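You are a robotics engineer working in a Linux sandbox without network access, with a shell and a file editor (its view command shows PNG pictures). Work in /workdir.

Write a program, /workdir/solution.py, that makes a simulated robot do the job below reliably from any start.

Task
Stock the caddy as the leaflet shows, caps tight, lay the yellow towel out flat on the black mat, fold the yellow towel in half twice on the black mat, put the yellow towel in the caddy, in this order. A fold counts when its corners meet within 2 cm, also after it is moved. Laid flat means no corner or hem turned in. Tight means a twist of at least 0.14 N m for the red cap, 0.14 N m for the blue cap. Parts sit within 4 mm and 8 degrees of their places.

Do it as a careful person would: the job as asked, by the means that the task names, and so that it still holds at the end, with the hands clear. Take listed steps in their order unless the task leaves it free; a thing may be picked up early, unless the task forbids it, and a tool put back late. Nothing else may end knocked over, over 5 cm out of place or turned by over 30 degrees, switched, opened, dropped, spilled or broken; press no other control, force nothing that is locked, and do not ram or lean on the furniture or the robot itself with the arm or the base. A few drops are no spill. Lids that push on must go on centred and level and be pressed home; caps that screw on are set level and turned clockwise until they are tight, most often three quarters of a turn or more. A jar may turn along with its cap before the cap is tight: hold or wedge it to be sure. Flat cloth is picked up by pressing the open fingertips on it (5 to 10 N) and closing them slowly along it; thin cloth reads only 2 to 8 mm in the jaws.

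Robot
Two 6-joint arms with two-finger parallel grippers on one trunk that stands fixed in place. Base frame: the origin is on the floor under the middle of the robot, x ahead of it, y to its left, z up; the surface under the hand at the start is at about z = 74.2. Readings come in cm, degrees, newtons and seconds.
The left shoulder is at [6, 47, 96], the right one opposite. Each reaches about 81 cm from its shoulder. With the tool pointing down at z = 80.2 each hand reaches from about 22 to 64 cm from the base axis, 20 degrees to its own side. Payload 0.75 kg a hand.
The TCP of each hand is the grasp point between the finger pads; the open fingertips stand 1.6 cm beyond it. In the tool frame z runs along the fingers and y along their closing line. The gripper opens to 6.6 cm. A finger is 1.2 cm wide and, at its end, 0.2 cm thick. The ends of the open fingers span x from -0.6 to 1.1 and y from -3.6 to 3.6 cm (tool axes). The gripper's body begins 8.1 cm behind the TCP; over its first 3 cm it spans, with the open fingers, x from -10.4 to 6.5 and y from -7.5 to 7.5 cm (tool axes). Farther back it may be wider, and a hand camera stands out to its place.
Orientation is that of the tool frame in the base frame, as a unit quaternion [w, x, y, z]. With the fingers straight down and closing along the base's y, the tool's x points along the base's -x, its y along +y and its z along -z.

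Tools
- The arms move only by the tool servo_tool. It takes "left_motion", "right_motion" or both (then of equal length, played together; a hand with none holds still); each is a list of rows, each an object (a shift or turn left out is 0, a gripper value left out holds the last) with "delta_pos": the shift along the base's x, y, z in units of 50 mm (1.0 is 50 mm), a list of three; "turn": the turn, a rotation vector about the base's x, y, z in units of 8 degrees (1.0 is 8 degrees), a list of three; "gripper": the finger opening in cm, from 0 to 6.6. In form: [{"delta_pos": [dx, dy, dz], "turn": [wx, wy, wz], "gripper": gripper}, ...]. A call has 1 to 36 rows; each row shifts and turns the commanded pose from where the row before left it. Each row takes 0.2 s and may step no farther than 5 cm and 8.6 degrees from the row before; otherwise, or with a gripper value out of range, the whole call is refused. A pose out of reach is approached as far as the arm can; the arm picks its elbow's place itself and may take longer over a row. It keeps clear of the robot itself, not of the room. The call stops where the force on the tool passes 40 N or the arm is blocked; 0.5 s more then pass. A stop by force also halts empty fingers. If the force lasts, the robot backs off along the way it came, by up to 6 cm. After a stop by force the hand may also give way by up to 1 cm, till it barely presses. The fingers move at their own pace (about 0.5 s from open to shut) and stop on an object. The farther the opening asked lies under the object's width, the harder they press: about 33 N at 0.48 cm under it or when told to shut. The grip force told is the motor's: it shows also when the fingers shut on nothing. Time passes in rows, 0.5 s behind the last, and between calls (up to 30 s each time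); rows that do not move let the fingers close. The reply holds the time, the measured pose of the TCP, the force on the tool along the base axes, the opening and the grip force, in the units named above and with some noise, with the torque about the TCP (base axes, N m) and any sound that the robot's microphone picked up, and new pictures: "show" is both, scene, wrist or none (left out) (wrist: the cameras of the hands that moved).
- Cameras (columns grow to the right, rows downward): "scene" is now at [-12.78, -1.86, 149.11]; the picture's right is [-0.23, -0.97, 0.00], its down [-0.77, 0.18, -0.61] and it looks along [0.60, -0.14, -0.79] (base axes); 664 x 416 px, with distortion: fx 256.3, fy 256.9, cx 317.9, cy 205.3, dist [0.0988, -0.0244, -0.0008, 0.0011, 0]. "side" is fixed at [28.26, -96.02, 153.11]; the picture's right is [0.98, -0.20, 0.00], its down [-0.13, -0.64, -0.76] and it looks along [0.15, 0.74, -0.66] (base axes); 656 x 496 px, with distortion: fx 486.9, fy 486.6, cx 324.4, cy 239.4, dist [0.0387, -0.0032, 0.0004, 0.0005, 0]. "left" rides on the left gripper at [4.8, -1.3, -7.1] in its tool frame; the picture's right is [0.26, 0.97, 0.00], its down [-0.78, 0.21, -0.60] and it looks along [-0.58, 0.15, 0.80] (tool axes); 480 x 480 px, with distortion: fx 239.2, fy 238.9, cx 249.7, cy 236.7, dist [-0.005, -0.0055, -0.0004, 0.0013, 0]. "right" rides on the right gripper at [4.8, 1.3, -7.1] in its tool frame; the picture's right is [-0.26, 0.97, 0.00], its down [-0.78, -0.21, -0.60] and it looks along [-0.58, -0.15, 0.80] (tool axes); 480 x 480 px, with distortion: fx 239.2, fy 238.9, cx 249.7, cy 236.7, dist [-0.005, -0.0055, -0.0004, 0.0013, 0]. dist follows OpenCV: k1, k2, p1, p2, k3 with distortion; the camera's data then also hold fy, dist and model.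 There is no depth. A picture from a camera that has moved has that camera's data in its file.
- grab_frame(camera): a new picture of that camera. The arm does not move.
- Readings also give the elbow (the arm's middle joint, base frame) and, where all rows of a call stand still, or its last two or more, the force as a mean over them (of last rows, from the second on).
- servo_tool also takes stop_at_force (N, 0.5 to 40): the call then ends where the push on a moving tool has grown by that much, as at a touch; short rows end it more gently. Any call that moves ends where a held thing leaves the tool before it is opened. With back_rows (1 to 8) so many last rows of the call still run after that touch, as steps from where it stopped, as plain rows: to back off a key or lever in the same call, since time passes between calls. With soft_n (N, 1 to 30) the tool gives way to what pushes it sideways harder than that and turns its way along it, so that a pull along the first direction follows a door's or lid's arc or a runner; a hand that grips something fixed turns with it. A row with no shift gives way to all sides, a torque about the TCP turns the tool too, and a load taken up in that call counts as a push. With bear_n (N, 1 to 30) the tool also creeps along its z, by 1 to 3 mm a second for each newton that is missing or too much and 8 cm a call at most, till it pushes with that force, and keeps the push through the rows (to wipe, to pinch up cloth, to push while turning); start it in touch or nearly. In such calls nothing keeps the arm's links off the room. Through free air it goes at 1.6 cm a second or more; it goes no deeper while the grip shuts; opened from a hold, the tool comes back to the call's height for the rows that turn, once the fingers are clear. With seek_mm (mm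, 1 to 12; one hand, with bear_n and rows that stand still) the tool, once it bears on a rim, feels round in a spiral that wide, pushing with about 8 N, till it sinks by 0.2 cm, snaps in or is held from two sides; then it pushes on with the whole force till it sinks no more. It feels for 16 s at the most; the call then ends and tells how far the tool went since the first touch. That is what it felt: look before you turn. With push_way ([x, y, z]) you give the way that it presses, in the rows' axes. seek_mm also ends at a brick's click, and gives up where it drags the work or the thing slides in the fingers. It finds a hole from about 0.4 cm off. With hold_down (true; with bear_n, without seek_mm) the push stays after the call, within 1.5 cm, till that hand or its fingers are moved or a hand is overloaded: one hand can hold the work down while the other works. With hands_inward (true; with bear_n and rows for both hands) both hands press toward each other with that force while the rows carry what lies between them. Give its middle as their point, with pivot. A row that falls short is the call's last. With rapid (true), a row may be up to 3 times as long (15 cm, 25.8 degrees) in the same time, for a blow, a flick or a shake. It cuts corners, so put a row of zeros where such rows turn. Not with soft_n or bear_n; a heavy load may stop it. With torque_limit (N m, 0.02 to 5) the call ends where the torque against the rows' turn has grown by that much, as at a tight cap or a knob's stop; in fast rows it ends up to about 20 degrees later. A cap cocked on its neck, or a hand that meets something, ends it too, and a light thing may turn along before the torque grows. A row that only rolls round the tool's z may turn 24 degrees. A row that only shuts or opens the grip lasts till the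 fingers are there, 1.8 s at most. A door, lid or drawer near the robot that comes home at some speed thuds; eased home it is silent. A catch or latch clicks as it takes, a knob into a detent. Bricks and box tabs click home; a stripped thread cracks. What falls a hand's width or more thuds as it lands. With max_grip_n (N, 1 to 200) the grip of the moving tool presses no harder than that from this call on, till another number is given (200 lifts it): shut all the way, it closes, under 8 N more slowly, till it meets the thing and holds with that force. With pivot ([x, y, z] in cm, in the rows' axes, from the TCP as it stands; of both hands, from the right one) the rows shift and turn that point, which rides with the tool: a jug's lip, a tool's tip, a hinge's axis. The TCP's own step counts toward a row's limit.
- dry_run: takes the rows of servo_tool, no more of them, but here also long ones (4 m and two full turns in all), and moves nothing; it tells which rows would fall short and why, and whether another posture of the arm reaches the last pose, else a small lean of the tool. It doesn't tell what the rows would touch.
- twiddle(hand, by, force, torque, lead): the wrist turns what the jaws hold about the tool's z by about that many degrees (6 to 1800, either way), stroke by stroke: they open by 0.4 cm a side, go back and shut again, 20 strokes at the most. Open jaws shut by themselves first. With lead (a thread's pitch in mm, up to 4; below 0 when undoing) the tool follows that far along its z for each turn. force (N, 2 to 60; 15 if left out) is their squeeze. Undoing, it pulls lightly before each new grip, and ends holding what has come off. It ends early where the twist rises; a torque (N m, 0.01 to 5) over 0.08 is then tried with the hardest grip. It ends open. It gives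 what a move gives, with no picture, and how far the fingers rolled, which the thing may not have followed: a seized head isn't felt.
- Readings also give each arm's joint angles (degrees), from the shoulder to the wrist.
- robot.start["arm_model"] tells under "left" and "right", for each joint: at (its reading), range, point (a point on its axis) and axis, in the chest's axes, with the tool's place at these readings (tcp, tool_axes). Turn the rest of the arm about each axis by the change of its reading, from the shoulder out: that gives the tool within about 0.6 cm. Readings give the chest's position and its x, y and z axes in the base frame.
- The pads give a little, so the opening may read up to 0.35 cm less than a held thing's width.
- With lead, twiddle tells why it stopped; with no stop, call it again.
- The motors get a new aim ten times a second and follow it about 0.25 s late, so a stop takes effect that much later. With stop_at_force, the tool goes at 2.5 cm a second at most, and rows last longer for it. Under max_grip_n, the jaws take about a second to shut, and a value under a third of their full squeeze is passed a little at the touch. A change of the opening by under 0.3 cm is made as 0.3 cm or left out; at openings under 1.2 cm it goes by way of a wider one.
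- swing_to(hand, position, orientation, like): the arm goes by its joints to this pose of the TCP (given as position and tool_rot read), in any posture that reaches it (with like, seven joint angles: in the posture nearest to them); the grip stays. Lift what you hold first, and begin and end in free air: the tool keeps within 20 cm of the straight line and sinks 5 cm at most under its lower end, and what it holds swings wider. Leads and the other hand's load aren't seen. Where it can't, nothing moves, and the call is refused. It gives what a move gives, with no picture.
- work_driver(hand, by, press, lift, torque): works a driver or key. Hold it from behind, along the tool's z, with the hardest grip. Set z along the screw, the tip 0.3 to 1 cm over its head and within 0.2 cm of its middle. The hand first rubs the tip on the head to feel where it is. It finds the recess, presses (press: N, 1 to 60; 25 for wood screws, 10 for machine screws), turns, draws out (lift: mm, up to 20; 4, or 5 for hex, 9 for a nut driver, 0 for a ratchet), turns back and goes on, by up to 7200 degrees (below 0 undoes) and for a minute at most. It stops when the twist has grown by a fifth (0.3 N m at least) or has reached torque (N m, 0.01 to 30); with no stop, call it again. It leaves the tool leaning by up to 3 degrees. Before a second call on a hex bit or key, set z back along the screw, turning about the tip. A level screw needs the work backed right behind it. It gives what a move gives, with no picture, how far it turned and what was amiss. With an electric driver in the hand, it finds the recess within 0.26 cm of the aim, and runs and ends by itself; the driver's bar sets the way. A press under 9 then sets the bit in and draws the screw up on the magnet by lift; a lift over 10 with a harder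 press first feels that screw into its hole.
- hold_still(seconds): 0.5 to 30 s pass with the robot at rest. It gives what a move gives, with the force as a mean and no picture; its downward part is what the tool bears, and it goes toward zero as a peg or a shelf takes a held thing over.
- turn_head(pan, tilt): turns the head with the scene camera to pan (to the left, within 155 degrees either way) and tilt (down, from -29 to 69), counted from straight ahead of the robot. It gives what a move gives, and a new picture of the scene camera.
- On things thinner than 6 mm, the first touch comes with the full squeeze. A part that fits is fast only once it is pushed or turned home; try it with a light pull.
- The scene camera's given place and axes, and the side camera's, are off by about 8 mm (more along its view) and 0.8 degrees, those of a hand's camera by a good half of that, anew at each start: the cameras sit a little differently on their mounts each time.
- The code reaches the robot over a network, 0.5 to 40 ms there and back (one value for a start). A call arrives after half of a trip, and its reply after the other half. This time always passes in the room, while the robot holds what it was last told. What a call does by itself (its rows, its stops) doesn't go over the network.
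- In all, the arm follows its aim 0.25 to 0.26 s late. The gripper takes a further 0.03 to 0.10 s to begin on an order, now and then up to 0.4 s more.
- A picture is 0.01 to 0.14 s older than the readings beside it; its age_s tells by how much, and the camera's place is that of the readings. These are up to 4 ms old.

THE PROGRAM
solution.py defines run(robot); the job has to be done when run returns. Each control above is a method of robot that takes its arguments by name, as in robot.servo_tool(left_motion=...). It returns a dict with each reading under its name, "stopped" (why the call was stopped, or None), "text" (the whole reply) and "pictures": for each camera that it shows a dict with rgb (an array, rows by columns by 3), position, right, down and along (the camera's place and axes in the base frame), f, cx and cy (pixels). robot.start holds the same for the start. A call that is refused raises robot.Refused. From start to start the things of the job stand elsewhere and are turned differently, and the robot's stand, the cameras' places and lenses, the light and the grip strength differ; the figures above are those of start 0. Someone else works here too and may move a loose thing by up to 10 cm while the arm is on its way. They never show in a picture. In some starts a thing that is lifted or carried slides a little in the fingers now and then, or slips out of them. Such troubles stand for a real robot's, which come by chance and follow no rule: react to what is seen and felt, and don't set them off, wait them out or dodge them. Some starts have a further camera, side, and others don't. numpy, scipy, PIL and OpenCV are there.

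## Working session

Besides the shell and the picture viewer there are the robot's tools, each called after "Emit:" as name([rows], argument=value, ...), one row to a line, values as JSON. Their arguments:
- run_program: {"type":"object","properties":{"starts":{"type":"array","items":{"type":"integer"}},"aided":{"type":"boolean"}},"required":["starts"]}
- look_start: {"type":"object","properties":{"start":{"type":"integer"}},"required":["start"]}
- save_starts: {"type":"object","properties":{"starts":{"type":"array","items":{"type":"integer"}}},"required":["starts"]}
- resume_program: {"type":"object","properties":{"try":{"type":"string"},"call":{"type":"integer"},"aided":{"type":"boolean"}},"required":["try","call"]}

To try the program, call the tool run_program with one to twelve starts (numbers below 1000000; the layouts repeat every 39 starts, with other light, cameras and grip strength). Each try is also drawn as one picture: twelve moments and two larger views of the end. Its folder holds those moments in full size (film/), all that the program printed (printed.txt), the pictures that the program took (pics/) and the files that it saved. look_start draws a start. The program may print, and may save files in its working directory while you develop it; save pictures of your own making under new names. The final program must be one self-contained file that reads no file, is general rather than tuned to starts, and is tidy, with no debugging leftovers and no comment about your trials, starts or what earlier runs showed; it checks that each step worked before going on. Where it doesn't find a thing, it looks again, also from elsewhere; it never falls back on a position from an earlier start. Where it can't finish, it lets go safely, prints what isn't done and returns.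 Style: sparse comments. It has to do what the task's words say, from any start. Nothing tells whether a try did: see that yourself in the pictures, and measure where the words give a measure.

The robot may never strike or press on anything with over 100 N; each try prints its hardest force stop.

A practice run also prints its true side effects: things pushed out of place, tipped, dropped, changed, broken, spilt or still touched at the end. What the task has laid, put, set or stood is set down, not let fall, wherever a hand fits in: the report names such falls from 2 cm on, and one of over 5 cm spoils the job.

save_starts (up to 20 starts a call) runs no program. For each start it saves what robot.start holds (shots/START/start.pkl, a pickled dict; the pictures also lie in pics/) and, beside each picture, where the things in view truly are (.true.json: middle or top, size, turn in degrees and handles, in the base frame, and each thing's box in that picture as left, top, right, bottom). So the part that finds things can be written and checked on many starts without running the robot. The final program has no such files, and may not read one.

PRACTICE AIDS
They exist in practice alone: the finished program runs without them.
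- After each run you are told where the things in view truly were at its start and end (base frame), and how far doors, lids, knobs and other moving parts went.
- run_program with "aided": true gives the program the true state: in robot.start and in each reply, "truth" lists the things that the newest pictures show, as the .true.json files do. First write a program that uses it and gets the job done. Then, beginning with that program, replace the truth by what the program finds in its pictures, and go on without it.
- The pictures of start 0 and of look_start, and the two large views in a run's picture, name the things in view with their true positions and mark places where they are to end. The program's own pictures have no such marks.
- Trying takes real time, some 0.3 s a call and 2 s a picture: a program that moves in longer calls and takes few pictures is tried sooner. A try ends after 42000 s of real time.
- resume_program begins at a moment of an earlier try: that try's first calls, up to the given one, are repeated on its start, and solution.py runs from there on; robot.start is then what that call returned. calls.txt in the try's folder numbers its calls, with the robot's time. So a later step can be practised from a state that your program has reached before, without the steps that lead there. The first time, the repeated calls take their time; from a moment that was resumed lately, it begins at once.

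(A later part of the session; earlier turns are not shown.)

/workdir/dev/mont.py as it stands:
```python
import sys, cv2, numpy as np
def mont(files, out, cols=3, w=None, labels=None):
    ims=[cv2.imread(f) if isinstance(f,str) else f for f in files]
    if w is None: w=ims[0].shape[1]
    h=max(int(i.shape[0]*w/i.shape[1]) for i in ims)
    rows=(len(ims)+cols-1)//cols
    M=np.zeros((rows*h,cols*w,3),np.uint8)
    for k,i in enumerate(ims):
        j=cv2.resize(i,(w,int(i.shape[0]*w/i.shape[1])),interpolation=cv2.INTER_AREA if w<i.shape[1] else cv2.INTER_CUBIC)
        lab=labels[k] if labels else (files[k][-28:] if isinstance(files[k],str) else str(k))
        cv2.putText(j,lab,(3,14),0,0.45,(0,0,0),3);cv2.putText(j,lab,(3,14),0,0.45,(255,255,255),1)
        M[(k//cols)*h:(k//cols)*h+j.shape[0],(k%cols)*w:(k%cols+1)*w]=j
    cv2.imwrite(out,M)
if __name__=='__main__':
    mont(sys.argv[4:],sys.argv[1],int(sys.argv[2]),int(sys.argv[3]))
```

View /workdir/v/m1.png

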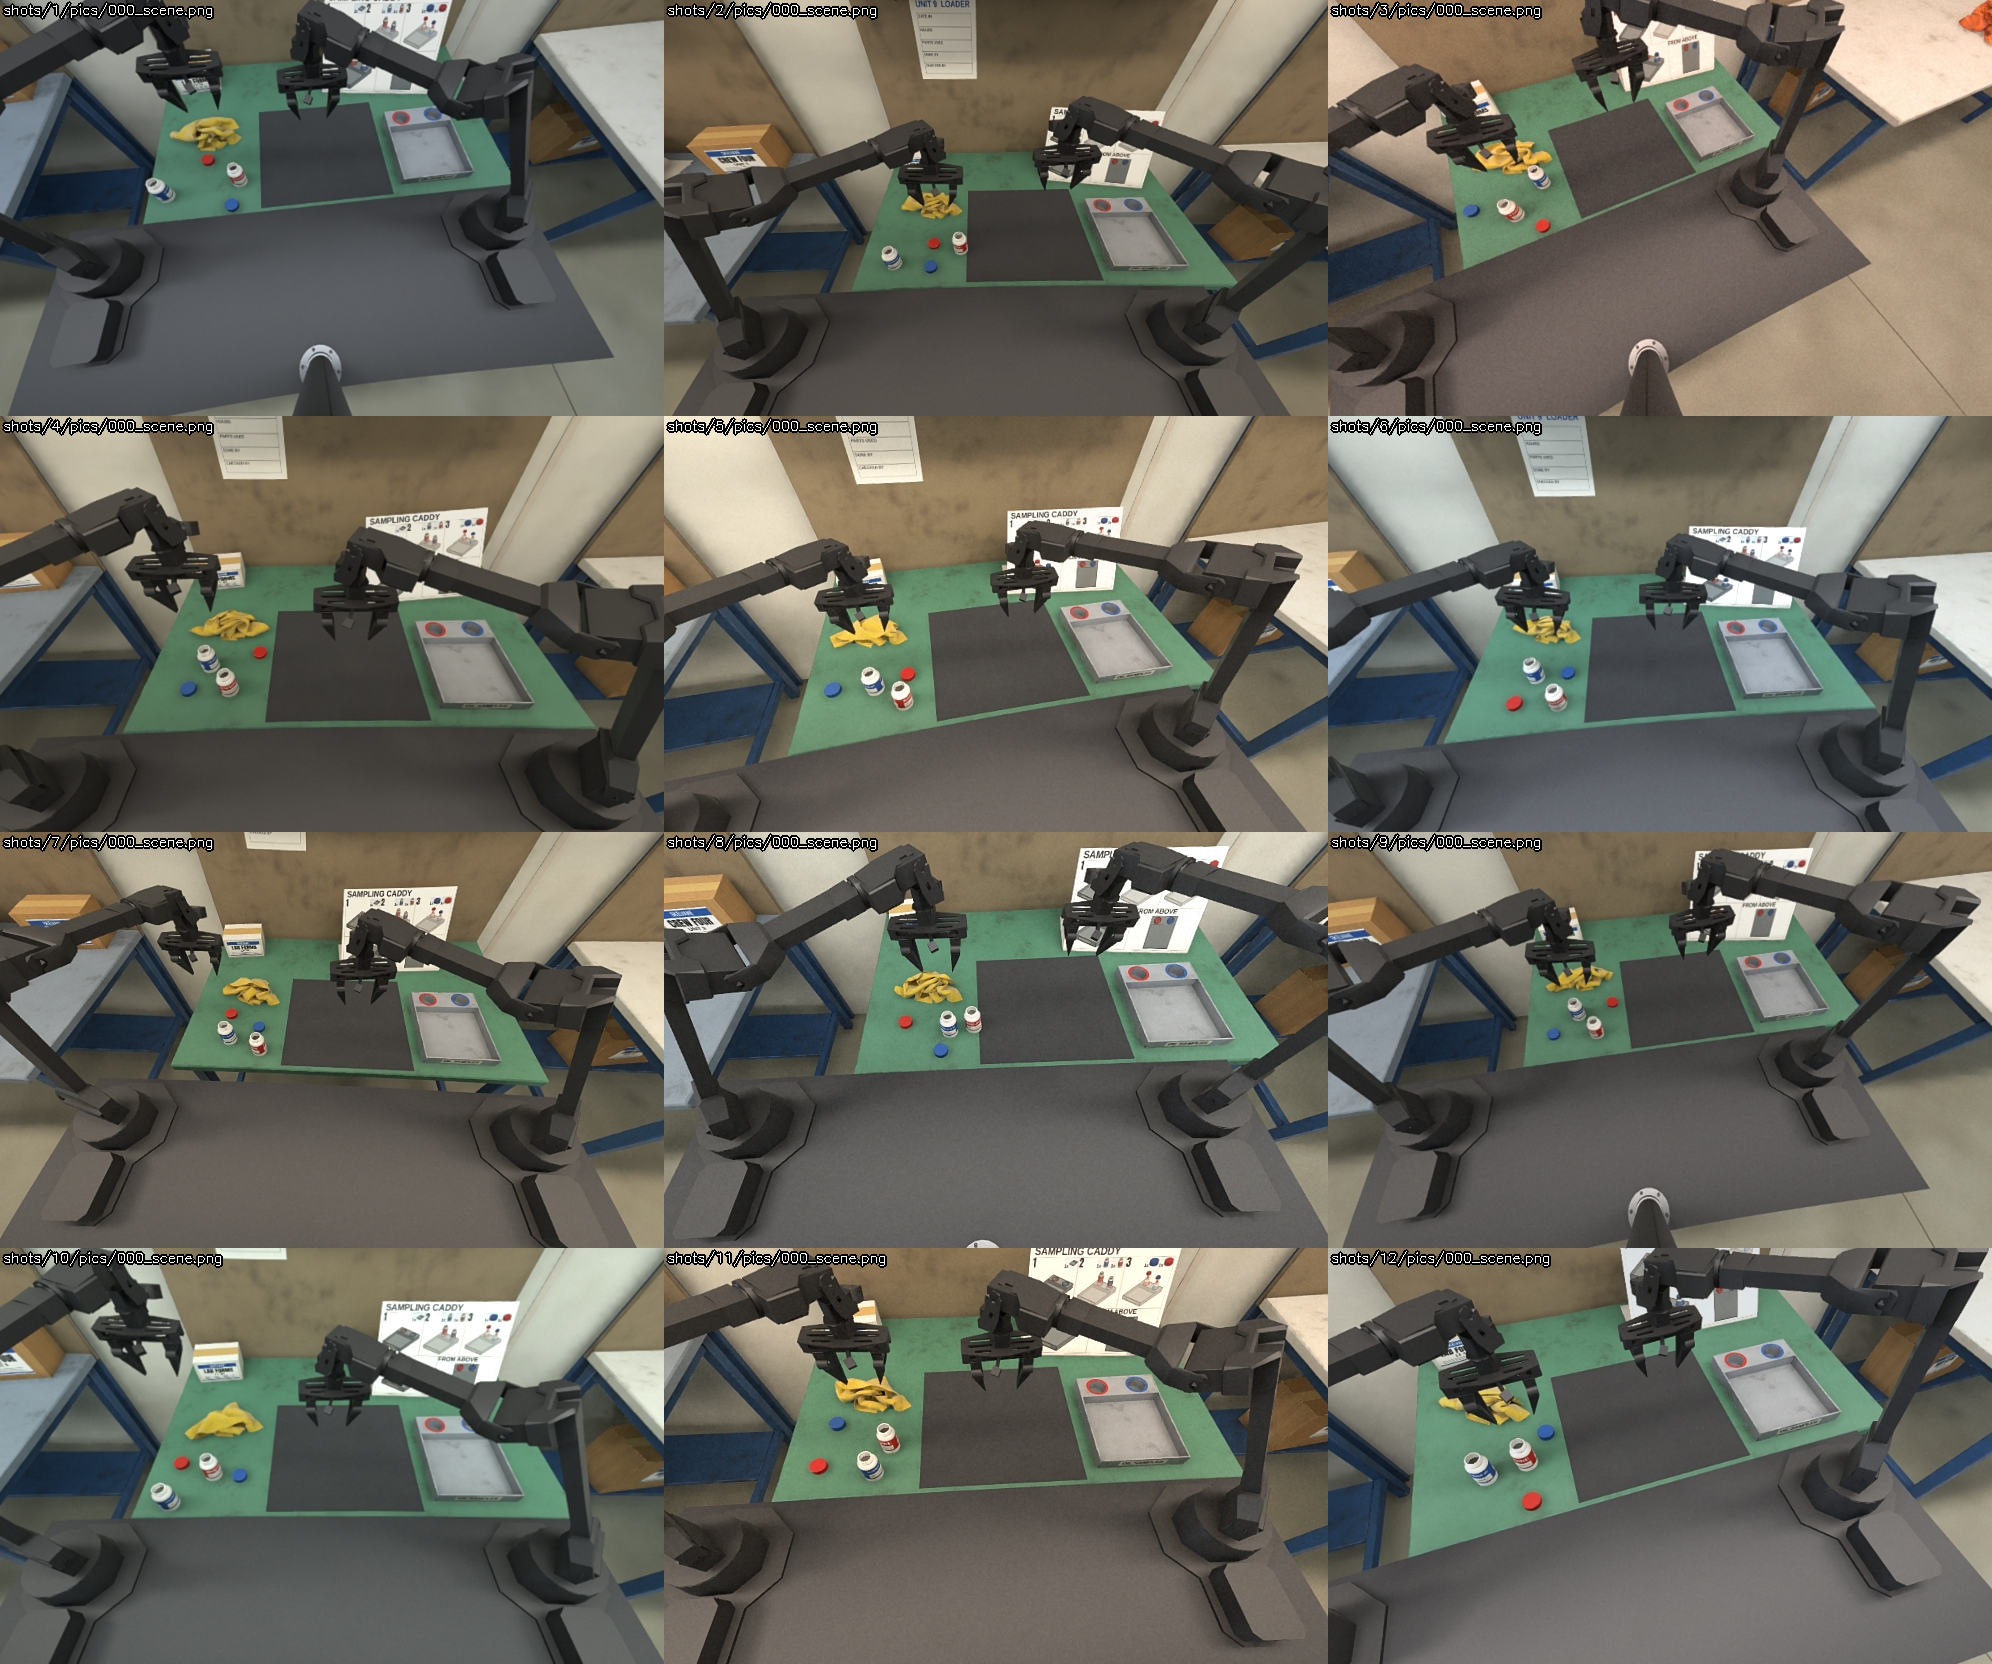

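```bash
cd /workdir; python3 dev/mont.py v/m2.png 3 600 $(for i in 1 2 3 5 7 8; do echo shots/$i/pics/000_side.png; done); python3 - <<'E'
import pickle
for s in range(40):
    d=pickle.load(open(f'shots/{s}/start.pkl','rb'))
    p=d['pictures']
    print(s, p['scene']['f'], p['scene']['rgb'].shape[:2], p['left']['f'], p['right']['f'], p['side']['position'], p['side']['f'])
E
```

```text
0 256.3 (416, 664) 239.2 239.2 [ 28.26 -96.02 153.11] 486.9
1 252.1 (416, 664) 239.2 239.2 [-46.33 -96.47 213.68] 676.9
2 243.1 (416, 664) 239.2 239.2 [ 24.33  49.9  168.05] 466.4
3 239.0 (416, 664) 239.2 239.2 [-39.57 -90.84 185.81] 626.2
4 288.1 (416, 664) 239.2 239.2 [  0.45 -91.35 142.21] 504.0
5 287.0 (416, 664) 239.2 239.2 [-10.39 -62.89 169.46] 489.1
6 267.4 (416, 664) 239.2 239.2 [-22.07 -76.26 198.73] 634.8
7 255.6 (416, 664) 239.2 239.2 [ 11.38 -89.34 139.42] 474.2
8 285.5 (416, 664) 239.2 239.2 [-12.89 -70.23 167.01] 488.5
9 239.8 (416, 664) 239.2 239.2 [-62.57 -87.08 156.73] 665.4
10 293.2 (416, 664) 239.2 239.2 [ -48.05 -110.82  212.62] 676.9
11 319.7 (416, 664) 239.2 239.2 [-21.52 -50.61 165.39] 449.8
12 341.0 (416, 664) 239.2 239.2 [ 67.22  35.78 173.27] 425.9
13 251.2 (416, 664) 239.2 239.2 [ 50.9   66.53 159.52] 445.7
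14 273.5 (416, 664) 239.2 239.2 [-52.69 -79.89 178.87] 616.5
15 292.3 (416, 664) 239.2 239.2 [-96.91 -85.98 175.97] 676.9
16 273.0 (416, 664) 239.2 239.2 [ 32.78 -94.88 158.73] 439.1
17 299.0 (416, 664) 239.2 239.2 [ -46.91 -108.57  159.02] 670.0
18 289.5 (416, 664) 239.2 239.2 [ -9.21 -70.7  164.82] 470.7
19 293.7 (416, 664) 239.2 239.2 [ -47.98 -111.15  220.16] 676.9
20 342.0 (416, 664) 239.2 239.2 [-19.56 -95.17 197.45] 647.1
21 289.5 (416, 664) 239.2 239.2 [ 19.03 -91.83 141.65] 461.6
22 322.9 (416, 664) 239.2 239.2 [ -53.62 -112.9   205.92] 676.9
23 256.2 (416, 664) 239.2 239.2 [ 46.05 -74.47 164.72] 447.1
24 302.8 (416, 664) 239.2 239.2 [ 12.94 -96.53 140.15] 469.5
25 252.0 (416, 664) 239.2 239.2 [ 71.11 -59.34 174.71] 402.2
26 297.8 (416, 664) 239.2 239.2 [  17.91 -102.04  142.46] 474.9
27 294.9 (416, 664) 239.2 239.2 [ -8.89 -63.9  158.15] 463.4
28 298.8 (416, 664) 239.2 239.2 [ 31.75  43.73 173.55] 450.8
29 338.3 (416, 664) 239.2 239.2 [ 17.01 -99.37 149.87] 494.1
30 332.8 (416, 664) 239.2 239.2 [-50.4  -97.38 213.63] 676.9
31 340.5 (416, 664) 239.2 239.2 [ 26.73 -98.36 155.37] 422.8
32 265.4 (416, 664) 239.2 239.2 [-28.27 -53.59 199.42] 664.8
33 239.3 (416, 664) 239.2 239.2 [ 23.17 -73.78 166.57] 418.5
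34 257.6 (416, 664) 239.2 239.2 [-36.01 -87.87 173.64] 676.9
35 286.4 (416, 664) 239.2 239.2 [-41.02 -92.65 231.13] 676.9
36 258.1 (416, 664) 239.2 239.2 [ -80.39 -100.9   181.61] 676.9
37 309.3 (416, 664) 239.2 239.2 [-29.77 172.42 216.45] 676.9
38 262.2 (416, 664) 239.2 239.2 [ 20.68 103.86 160.46] 676.9
39 272.8 (416, 664) 239.2 239.2 [ 28.96 -88.08 163.17] 464.6
```

View /workdir/v/m2.png

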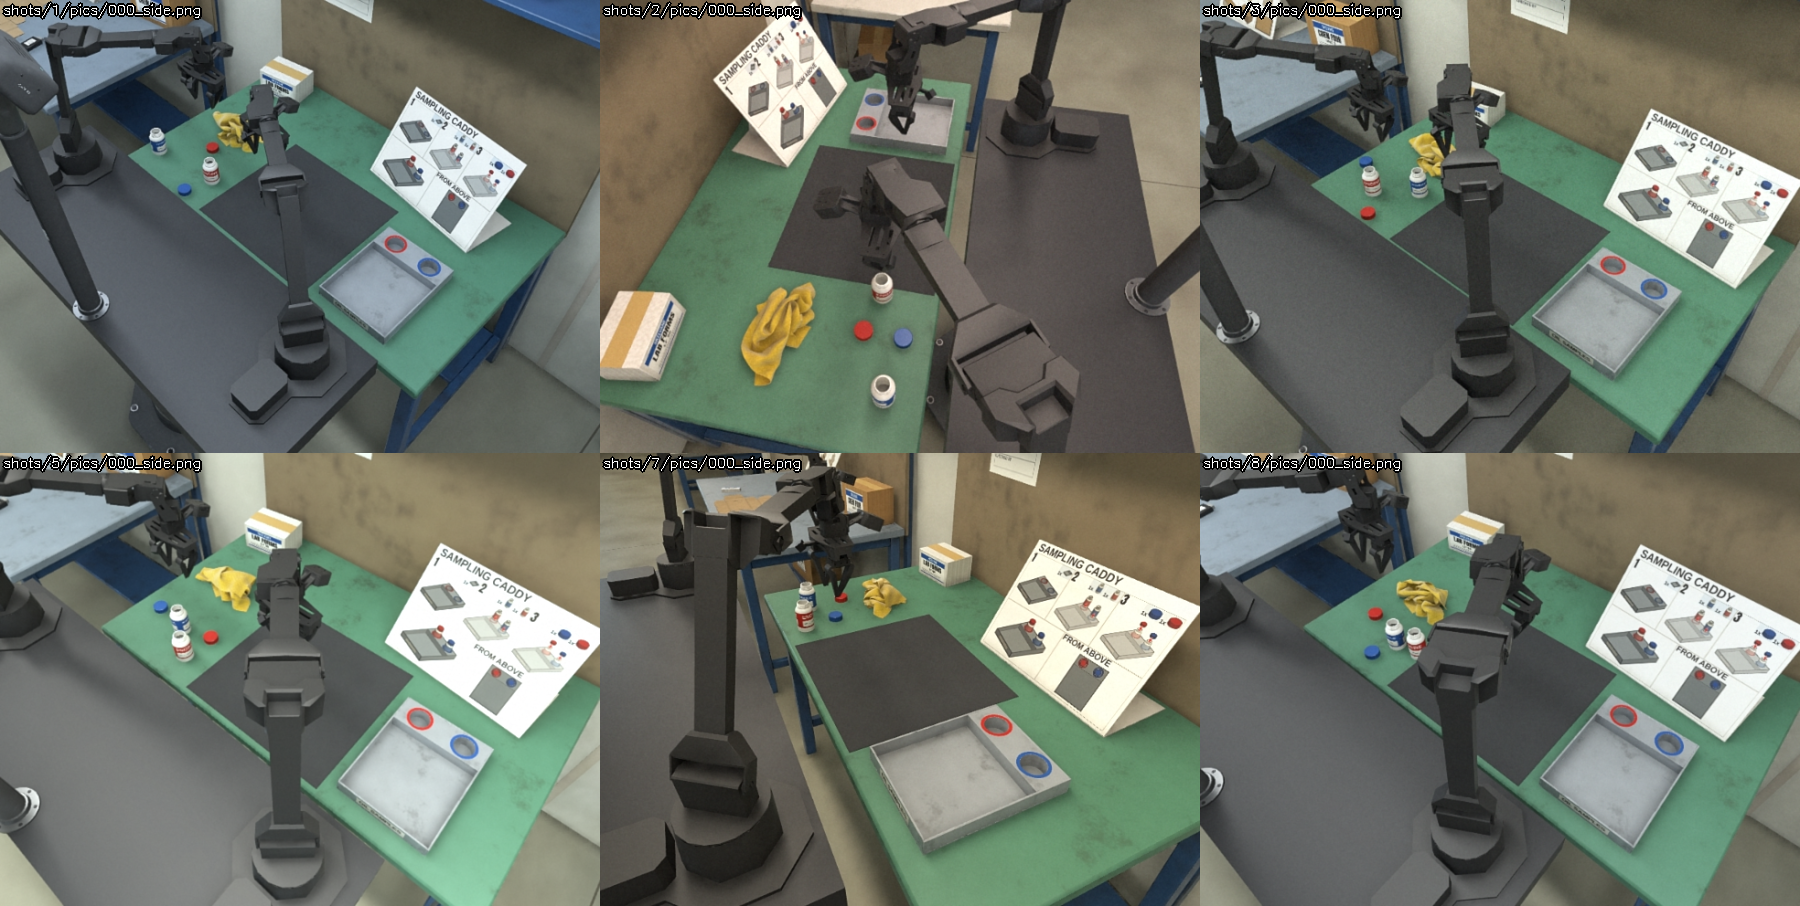

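```bash
cd /workdir
cat > solution.py <<'E'
import time, numpy as np
from scipy.spatial.transform import Rotation as Rot

def R_of(q): return Rot.from_quat([q[1],q[2],q[3],q[0]])
DOWN=Rot.from_matrix(np.diag([-1.,1,-1]))
def run(robot):
    r=robot.start
    cmd={h:[np.array(r[h+'_position']),R_of(r[h+'_tool_rot'])] for h in('left','right')}
    def go(h,p,R,show='none',g=None,step=4.0):
        p=np.array(p,float)
        dp=p-cmd[h][0]; dr=(R*cmd[h][1].inv()).as_rotvec(degrees=True)
        n=int(max(1,np.ceil(np.linalg.norm(dp)/step),np.ceil(np.linalg.norm(dr)/8)))
        rows=[{'delta_pos':list(dp/n/5),'turn':list(dr/n/8)} for _ in range(n)]
        if g is not None:
            for x in rows: x['gripper']=g
        t=time.time()
        r=robot.servo_tool(**{h+'_motion':rows},show=show)
        cmd[h]=[p,R]
        print(h,'cmd',p,'err',np.round(np.array(r[h+'_position'])-p,2),np.round((R_of(r[h+'_tool_rot'])*R.inv()).as_rotvec(degrees=True),1),'F',r[h+'_ft_force'],r[h+'_torque'],'clock',r['clock'],'n',n,'real',round(time.time()-t,1),r['stopped'])
        return r
    print([m for m in dir(robot) if not m.startswith('_')])
    r=go('right',[45,-45,100],Rot.from_euler('y',-30,degrees=True)*DOWN,'wrist')
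    print(r['text']); print(r.keys())
    for i in range(3): go('right',[45,-45,100],Rot.from_euler('y',-30,degrees=True)*DOWN)
    go('right',[55,-45,90],Rot.from_euler('y',-45,degrees=True)*DOWN,'wrist')
    go('right',[48,-45,90],DOWN,'wrist')
    go('right',[52,-39,86],DOWN,'wrist')
    go('right',[45,-45,100],Rot.from_euler('y',30,degrees=True)*DOWN,'wrist')
    go('left',[48,30,92],Rot.from_euler('y',20,degrees=True)*DOWN,'wrist')
    go('left',[50,30,86],DOWN,'wrist')
    go('left',[41,22,88],DOWN,'wrist')
    go('left',[30,40,105],DOWN)
    r=robot.turn_head(pan=-5,tilt=55)
    print(r['text'])
    r=robot.dry_run(left_motion=[{'delta_pos':[3,-10,-5]}])
    print(r)
    t=time.time(); r=robot.hold_still(seconds=10); print(time.time()-t, r['text'])
E
```

```text
(no output)
```

Emit:
run_program(starts=[0], aided=true)

```text
start 0: the program ran to its end; ended at 28 s after 15 calls; force stops 0; side effects: none; picture: runs/003_start0/film.png
truly, at the start (base frame, cm): red sample bottle middle [42.7, 34.9, 78.3], turned 135.0 degrees; blue sample bottle middle [41.1, 21.8, 78.3], turned -28.0 degrees; red cap middle [26.6, 22.5, 74.8], turned 170.0 degrees; blue cap middle [32.8, 34.2, 74.8], turned -126.0 degrees; yellow towel middle [53.1, 29.8, 76.1], its own corners [[47.7, 30.5, 74.1], [47.2, 19.0, 74.1], [52.9, 20.0, 75.8], [55.8, 44.0, 74.1]], 20% lying open; black mat top [44.5, -8.0, 74.2], turned -90.0 degrees; caddy top [38.0, -44.5, 74.4], turned -90.0 degrees
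truly, at the end (base frame, cm): red sample bottle middle [42.7, 34.9, 78.3], turned 135.0 degrees; blue sample bottle middle [41.1, 21.8, 78.3], turned -28.0 degrees; red cap middle [26.6, 22.5, 74.8], turned 170.0 degrees; blue cap middle [32.8, 34.2, 74.8], turned -126.0 degrees; yellow towel middle [53.1, 29.8, 76.1], its own corners [[47.7, 30.5, 74.1], [47.2, 19.0, 74.1], [52.9, 20.0, 75.8], [55.8, 44.0, 74.1]], 20% lying open; black mat top [44.5, -8.0, 74.2], turned -90.0 degrees; caddy top [38.0, -44.5, 74.4], turned -90.0 degrees; caddy middle [41.5, -44.5, 75.8], turned -90.0 degrees; leaflet middle [79.6, -45.3, 87.3], turned -91.0 degrees
ead pan, tilt: [-5.0, 55.1]
{'stopped': None, 'text': 'left hand would fall short: row 1 (row 1: joint 2 at its end (1 is at the shoulder); short by 10.4 cm and 0.0 degrees; no clear posture reaches the last pose from here)', 'left hand would fall short': 'row 1 (row 1: joint 2 at its end (1 is at the shoulder); short by 10.4 cm and 0.0 degrees; no clear posture reaches the last pose from here)', 'truth': [{'name': 'red sample bottle', 'centre': [42.7, 34.9, 78.3], 'size': [4.8, 4.8, 8.6], 'yaw': 135.0, 'tilt': 0, 'foot_top_z': [74.0, 82.6]}, {'name': 'blue sample bottle', 'centre': [41.1, 21.8, 78.3], 'size': [4.8, 4.8, 8.6], 'yaw': -28.0, 'tilt': 0, 'foot_top_z': [74.0, 82.6]}, {'name': 'red cap', 'centre': [26.6, 22.5, 74.8], 'size': [4.2, 4.2, 1.6], 'yaw': 170.0, 'tilt': 0, 'foot_top_z': [74.0, 75.6]}, {'name': 'blue cap', 'centre': [32.8, 34.2, 74.8], 'size': [4.2, 4.2, 1.6], 'yaw': -126.0, 'tilt': 0, 'foot_top_z': [74.0, 75.6]}, {'name': 'yellow towel', 'centre': [53.1, 29.8, 76.1], 'corners': [[47.2, 19.0, 74.1], [60.9, 27.5, 74.7], [55.8, 44.0, 74.1], [52.6, 42.9, 75.6]], 'top_z': 80.7, 'own_corners': [[47.7, 30.5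, 74.1], [47.2, 19.0, 74.1], [52.9, 20.0, 75.8], [55.8, 44.0, 74.1]], 'lies_open': 0.2}, {'name': 'black mat', 'top': [44.5, -8.0, 74.2], 'size': [44.0, 42.0], 'yaw': -90.0}, {'name': 'caddy', 'top': [38.0, -44.5, 74.4], 'size': [21.6, 21.6], 'yaw': -90.0}, {'name': 'caddy', 'centre': [41.5, -44.5, 75.8], 'size': [22.6, 29.6, 3.6], 'yaw': -90.0, 'tilt': 0, 'foot_top_z': [74.0, 77.6]}, {'name': 'leaflet', 'centre': [79.6, -45.3, 87.3], 'size': [42.0, 19.3, 26.5], 'yaw': -91.0, 'tilt': 0, 'foot_top_z': [74.0, 100.5]}], 'pictures': {}}
28.992696285247803 clock: 27.9
left_position: [30.21, 39.92, 105.0]
left_tool_rot: [-0.003, -0.003, 1.0, -0.001]
left_ft_force: [2.5, -1.0, -1.4]
left_mean force: [3.13, -1.17, -1.45]
left_torque: [-0.03, -0.08, 0.03]
left_grip_width: 6.6
left_finger_force: 0.1
left_joint angles: [16.2, -19.9, 0.0, 112.3, 0.2, 87.9, 16.4]
left_elbow: [1.5, 48.29, 126.21]
right_position: [45.1, -44.59, 100.2]
right_tool_rot: [-0.262, 0.004, 0.965, 0.01]
right_ft_force: [-0.5, 0.3, -1.1]
right_mean force: [0.21, 0.06, -0.89]
right_torque: [-0.02, -0.03, -0.01]
right_grip_width: 6.6
right_finger_force: 0.1
right_joint angles: [2.3, 28.0, 0.0, 66.3, 2.6, 116.0, 3.3]
right_elbow: [25.29, -46.18, 119.71]
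chest position: [-0.01, -0.01, 96.01]
chest axes: [[1.0, 0.0, 0.0], [0.0, 1.0, 0.0], [0.0, 0.0, 1.0]]
head pan, tilt: [-5.0, 55.1]
```

```bash
cd /workdir; ls -R runs/003_start0 | head -60; grep -E "cmd|^\[|dict_keys" runs/003_start0/printed.txt; cat runs/003_start0/calls.txt; python3 dev/mont.py v/a.png 4 480 runs/003_start0/pics/*t.png
```

```text
runs/003_start0:
calls.txt
film
film.png
pics
printed.txt
solution.py

runs/003_start0/film:
00_0s.png
01_0s.png
02_6s.png
03_6s.png
04_12s.png
05_12s.png
06_17s.png
07_17s.png
08_28s.png
09_28s.png
10_28s.png
11_28s.png

runs/003_start0/pics:
000_left.json
000_left.png
000_right.json
000_right.png
000_scene.json
000_scene.png
000_side.json
000_side.png
001_right.json
001_right.png
005_right.json
005_right.png
007_right.json
007_right.png
008_right.json
008_right.png
009_right.json
009_right.png
010_left.json
010_left.png
012_left.json
012_left.png
013_left.json
013_left.png
015_scene.json
015_scene.png
['Refused', 'start']
right cmd [ 45. -45. 100.] err [ 0.02 -0.06  0.21] [0.7 0.7 0.5] F [7.0, 0.8, 1.7] [-0.07, 0.15, 0.01] clock 2.7 n 11 real 10.3 None
dict_keys(['stopped', 'text', 'clock', 'left_position', 'left_tool_rot', 'left_ft_force', 'left_torque', 'left_grip_width', 'left_finger_force', 'left_joint angles', 'left_elbow', 'right_position', 'right_tool_rot', 'right_ft_force', 'right_torque', 'right_grip_width', 'right_finger_force', 'right_joint angles', 'right_elbow', "right joints allow a turn about the tool's z of", 'chest position', 'chest axes', 'head pan, tilt', 'truth', 'pictures'])
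right cmd [ 45. -45. 100.] err [ 0.02 -0.01  0.21] [0.9 0.7 0.6] F [6.9, 0.2, 2.6] [-0.06, 0.26, -0.02] clock 3.5 n 1 real 2.1 None
right cmd [ 45. -45. 100.] err [ 0.02 -0.01  0.21] [0.9 0.7 0.6] F [6.5, 0.6, 1.9] [-0.05, 0.19, 0.0] clock 4.2 n 1 real 2.3 None
right cmd [ 45. -45. 100.] err [ 0.01 -0.01  0.21] [0.9 0.7 0.6] F [6.8, 0.2, 0.6] [-0.05, 0.2, -0.01] clock 4.9 n 1 real 2.2 None
right cmd [ 55. -45.  90.] err [-0.44  0.1   0.23] [1.1 0.7 0.3] F [-6.9, -1.8, 1.1] [0.01, 0.1, -0.07] clock 6.2 n 4 real 5.6 None
right cmd [ 48. -45.  90.] err [-0.26  0.13  0.47] [ 0.9 -0.1  0.1] F [-9.5, 0.3, 0.0] [-0.04, -0.18, 0.04] clock 8.0 n 6 real 6.9 None
right cmd [ 52. -39.  86.] err [-0.48 -0.16  0.3 ] [0.9 0.6 0. ] F [-9.4, -1.9, 1.5] [-0.1, 0.25, -0.03] clock 9.1 n 3 real 4.9 None
right cmd [ 45. -45. 100.] err [ 0.07  0.42 -0.2 ] [ 1.   0.6 -0.7] F [-3.6, -0.3, -3.7] [0.0, -0.13, 0.01] clock 10.6 n 5 real 6.2 None
left cmd [48. 30. 92.] err [-0.32  0.14 -0.14] [ 0.  -0.2  0.2] F [-10.5, 3.7, 0.0] [0.06, -0.14, 0.03] clock 12.0 n 4 real 5.1 None
left cmd [50. 30. 86.] err [-0.27  0.   -0.98] [0.  1.4 0.3] F [12.2, -4.7, -3.5] [-0.05, 0.1, 0.02] clock 13.1 n 3 real 4.7 None
left cmd [41. 22. 88.] err [-0.06  0.01 -0.86] [0.3 0.8 0. ] F [9.1, -7.3, -2.2] [0.05, 0.19, 0.0] clock 14.4 n 4 real 4.4 None
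left cmd [ 30.  40. 105.] err [ 0.3  -0.13 -0.12] [-0.1  0.3  0.3] F [2.8, -0.3, -3.2] [-0.04, -0.19, 0.0] clock 16.3 n 7 real 7.1 None
1 2.7 s servo_tool
2 3.5 s servo_tool
3 4.2 s servo_tool
4 4.9 s servo_tool
5 6.2 s servo_tool
6 8.0 s servo_tool
7 9.1 s servo_tool
8 10.6 s servo_tool
9 12.0 s servo_tool
10 13.1 s servo_tool
11 14.4 s servo_tool
12 16.3 s servo_tool
13 17.4 s turn_head
14 17.4 s dry_run
15 27.9 s hold_still
```

View /workdir/v/a.png

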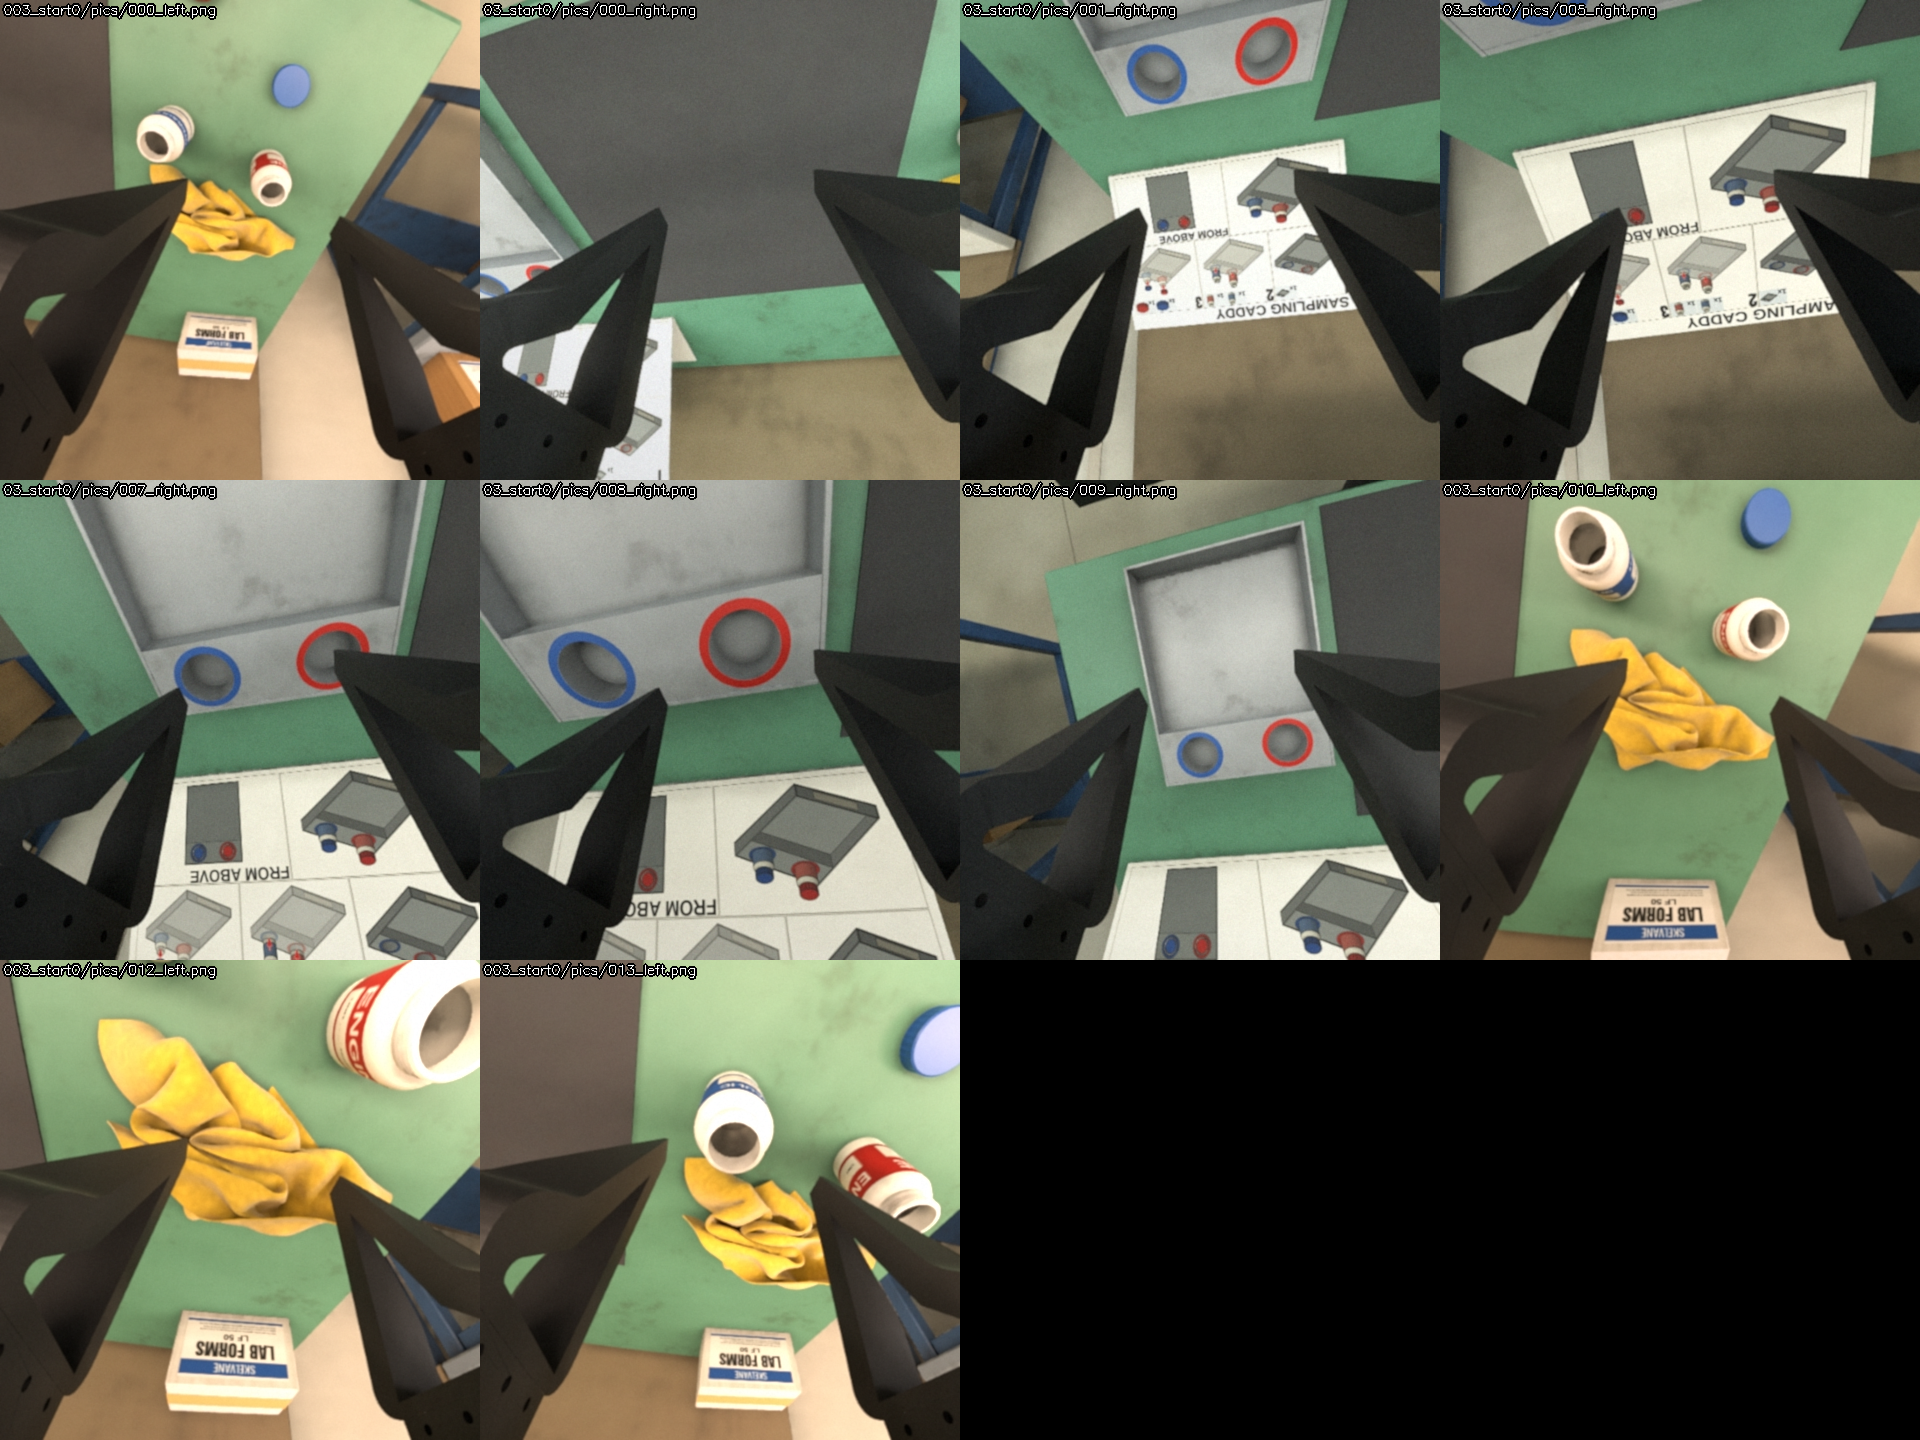

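```bash
cd /workdir; which gcc cc g++ clang tcc
cat > dev/base0.py <<'E'
import math, time, pickle
import cv2
import numpy as np
from scipy.spatial.transform import Rotation as Rot

HANDS = ("left", "right")
UP = np.array([0.0, 0.0, 1.0])
UPPER_ARM, FOREARM, HAND, UPPER_ARM_BEND = 30.58, 30.0, 19.97, 11.25
def vec(*v): return np.array(v, float)
def unit(v):
    v = np.asarray(v, float)
    return v / max(np.linalg.norm(v), 1e-9)
def rot(rv): return Rot.from_rotvec(rv, degrees=True).as_matrix()
def rotvec(R): return Rot.from_matrix(R).as_rotvec(degrees=True)
def quat_matrix(q): return Rot.from_quat([q[1], q[2], q[3], q[0]]).as_matrix()
def heading(deg): return vec(math.cos(math.radians(deg)), math.sin(math.radians(deg)), 0)
def bearing(v): return math.degrees(math.atan2(v[1], v[0]))
def wrap(a, period=360.0): return (a + period / 2) % period - period / 2
def tool(yaw=0.0, lean=0.0):
    return rot([0, 0, yaw]) @ rot([0, -lean, 0]) @ np.diag([-1.0, 1.0, -1.0])
SHOULDER={'left':vec(6,47,96),'right':vec(6,-47,96)}

def joints(hand, p, R):
    w = p - HAND * R[:, 2] - SHOULDER[hand]
    r, d = math.hypot(w[0], w[1]), np.linalg.norm(w)
    if not 8 < d < UPPER_ARM + FOREARM - 0.01: return None
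    inner = math.degrees(math.acos((UPPER_ARM**2 + d * d - FOREARM**2) / (2 * UPPER_ARM * d)))
    elbow = math.degrees(math.acos((UPPER_ARM**2 + FOREARM**2 - d * d) / (2 * UPPER_ARM * FOREARM)))
    upper = math.degrees(math.atan2(r, w[2])) - inner
    fore = upper + 180 - elbow
    F = rot([0, 0, bearing(w)]) @ rot([0, fore, 0])
    M = F.T @ R
    pitch = math.degrees(math.acos(np.clip(M[2, 2], -1, 1)))
    roll = math.degrees(math.atan2(M[1, 2], M[0, 2]))
    if abs(roll) > 90: roll, pitch = wrap(roll + 180), -pitch
    N = (rot([0, 0, roll]) @ rot([0, pitch, 0])).T @ M
    return vec(bearing(w), upper - UPPER_ARM_BEND, 180 - elbow + UPPER_ARM_BEND, roll, pitch, bearing(N[:, 0]))

def reachable(hand,p,R):
    q=joints(hand,p,R)
    return q is not None and -95<q[1]<64 and 30<q[2]<165 and -98<q[4]<120 and abs(q[5])<165

def down(hand,p,lean=0):
    yaw=bearing(p-SHOULDER[hand])
    for l in np.arange(lean,100,3):
        if reachable(hand,p,tool(yaw,l)): return tool(yaw,l)
    raise RuntimeError('unreachable %s %s'%(hand,p))

class Rig:
    def __init__(self, robot):
        self.robot=robot; self.log=[]
        self.take(robot.start)
        self.aim={h:(self.p[h].copy(),self.R[h].copy()) for h in HANDS}
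    def take(self,r,tag=''):
        self.last=r
        self.p={h:np.array(r[h+'_position']) for h in HANDS}
        self.R={h:quat_matrix(r[h+'_tool_rot']) for h in HANDS}
        if r.get('pictures'):
            self.log.append((tag,r))
        return r
    def save(self):
        pickle.dump(self.log,open('log.pkl','wb'))
    def truth(self,name):
        return [t for t in self.last['truth'] if t['name']==name][0]
    def go(self,goals,step=4.5,grip=None,tag='',**kw):
        # goals: hand -> list of (p,R)
        goals={h:(g if isinstance(g,list) else [g]) for h,g in goals.items()}
        rows={h:[] for h in goals}
        for k in range(len(next(iter(goals.values())))):
            d={h:(np.array(goals[h][k][0])-self.aim[h][0],rotvec(goals[h][k][1]@self.aim[h][1].T)) for h in goals}
            n=max(max(1,math.ceil(np.linalg.norm(a)/step),math.ceil(np.linalg.norm(b)/8.4)) for a,b in d.values())
            for h,(a,b) in d.items():
                for _ in range(n):
                    row={'delta_pos':(a/n/5).tolist(),'turn':(b/n/8).tolist()}
                    if grip is not None: row['gripper']=grip
                    rows[h].append(row)
                self.aim[h]=(np.array(goals[h][k][0],float),goals[h][k][1])
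        N=len(next(iter(rows.values())))
        t=time.time()
        for i in range(0,N,36):
            k=dict(kw)
            if i+36<N: k.pop('show',None)
            r=self.take(self.robot.servo_tool(**{h+'_motion':rows[h][i:i+36] for h in rows},**k),tag)
            if r['stopped']: break
        for h in goals:
            print(tag,h,'aim',np.round(self.aim[h][0],1),'err',np.round(self.p[h]-self.aim[h][0],2),np.round(rotvec(self.R[h]@self.aim[h][1].T),1),'F',r[h+'_ft_force'],'w',r[h+'_grip_width'],'t',r['clock'],'real',round(time.time()-t,1),r['stopped'] or '')
            if r['stopped'] or 'bear_n' in kw: self.aim[h]=(self.p[h].copy(),self.aim[h][1])
        return r
    def jaws(self,h,widths,**kw):
        r=self.take(self.robot.servo_tool(**{h+'_motion':[{'gripper':float(w)} for w in widths]},**kw))
        print('jaws',h,r[h+'_grip_width'],r[h+'_finger_force'],np.round(self.p[h],2),r[h+'_ft_force'],r['clock'],r['stopped'] or '')
        if r['stopped'] or 'bear_n' in kw: self.aim[h]=(self.p[h].copy(),self.aim[h][1])
        return r
    def grab(self,c,tag=''):
        r=self.robot.grab_frame(camera=c)
        full=dict(self.last); full.update(r)
        self.log.append((tag,full)); self.last=full
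        return r
E
cat > dev/exp2.py <<'E'
def run(robot):
    g=Rig(robot)
    print(time.time())
    for h in HANDS: print(h,joints(h,g.p[h],g.R[h]).round(1),robot.start[h+'_joint angles'])
    m=np.array(g.truth('black mat')['top'])
    tw=np.array(g.truth('yellow towel')['centre'])
    L,R='left','right'
    parkL=(vec(30,38,108),tool(-20,0)); parkR=(vec(30,-42,108),tool(20,0))
    g.go({L:parkL})
    for p,yaw,lean in [((m[0]-5,m[1],100),40,-20),((m[0]-12,m[1],95),0,0),((m[0]-12,m[1]-8,88),0,0),((m[0]-8,m[1]-10,90),60,0),((m[0]-8,m[1]-10,90),120,0),((m[0]-5,m[1]-20,95),120,0),((m[0],m[1]-20,95),30,-25),((m[0]+5,m[1]-30,90),0,0),((m[0]+5,m[1]-30,85),50,0),((m[0]+5,m[1]-30,85),-50,0),((m[0]-5,m[1]-30,90),-10,-10),((m[0]-5,m[1]-30,90),40,20)]:
        p=vec(*p); Rr=tool(yaw,lean)
        if reachable(R,p,Rr): g.go({R:(p,Rr)},show='wrist',tag='cal')
    g.go({R:parkR})
    for p,yaw,lean in [((30,m[1]+25,100),-60,-10),((30,m[1]+25,95),-90,0),((35,m[1]+28,95),-30,0),((35,m[1]+28,95),-130,0),((40,m[1]+32,98),-100,-10),((30,m[1]+20,90),-50,20)]:
        p=vec(*p); Rr=tool(yaw,lean)
        if reachable(L,p,Rr): g.go({L:(p,Rr)},show='wrist',tag='cal')
    g.take(robot.turn_head(pan=-5,tilt=50),'head')
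    p=vec(tw[0],tw[1],76.6); Rr=down(L,p)
    g.go({L:(p+vec(0,0,16),down(L,p+vec(0,0,16)))})
    g.go({L:(p+vec(0,0,6),Rr)},grip=5,show='wrist',tag='pre')
    g.go({L:(p,Rr)},step=1.5,tag='down')
    g.jaws(L,[4,3,2,1,0,0])
    g.go({L:(p+vec(0,0,15),down(L,p+vec(0,0,15)))},show='wrist',tag='lift')
    p=vec(42,12,113)
    g.go({L:[(vec(tw[0]-3,tw[1],113),down(L,vec(tw[0]-3,tw[1],113),40)),(p,down(L,p,45))]},tag='hang')
    g.go({R:(vec(36,-14,95),tool(70,55))},tag='hang',show='both')
    g.grab('side','hang'); print(g.truth('yellow towel'))
    p=vec(40,m[1]+14,100)
    g.go({R:parkR,L:(vec(40,m[1]+5,112),down(L,vec(40,m[1]+5,112),50))},tag='over')
    p2=vec(27,m[1]+19,78)
    g.go({L:[(vec(42,m[1]+5,100),down(L,vec(42,m[1]+5,100),30)),(p2,down(L,p2))]},tag='lay',step=3)
    g.jaws(L,[4,4])
    g.go({L:(p2+vec(0,0,15),down(L,p2+vec(0,0,15)))},show='wrist',tag='laid')
    g.go({L:parkL,R:(vec(m[0]-5,m[1],100),tool(40,-20))},show='both',tag='laid')
    print(g.truth('yellow towel'))
    print(time.time())
    g.save()
E
cat dev/base0.py dev/exp2.py > solution.py
```

```text
which: no gcc in (/usr/local/sbin:/usr/local/bin:/usr/sbin:/usr/bin:/sbin:/bin)
which: no cc in (/usr/local/sbin:/usr/local/bin:/usr/sbin:/usr/bin:/sbin:/bin)
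which: no g++ in (/usr/local/sbin:/usr/local/bin:/usr/sbin:/usr/bin:/sbin:/bin)
which: no clang in (/usr/local/sbin:/usr/local/bin:/usr/sbin:/usr/bin:/sbin:/bin)
which: no tcc in (/usr/local/sbin:/usr/local/bin:/usr/sbin:/usr/bin:/sbin:/bin)
```

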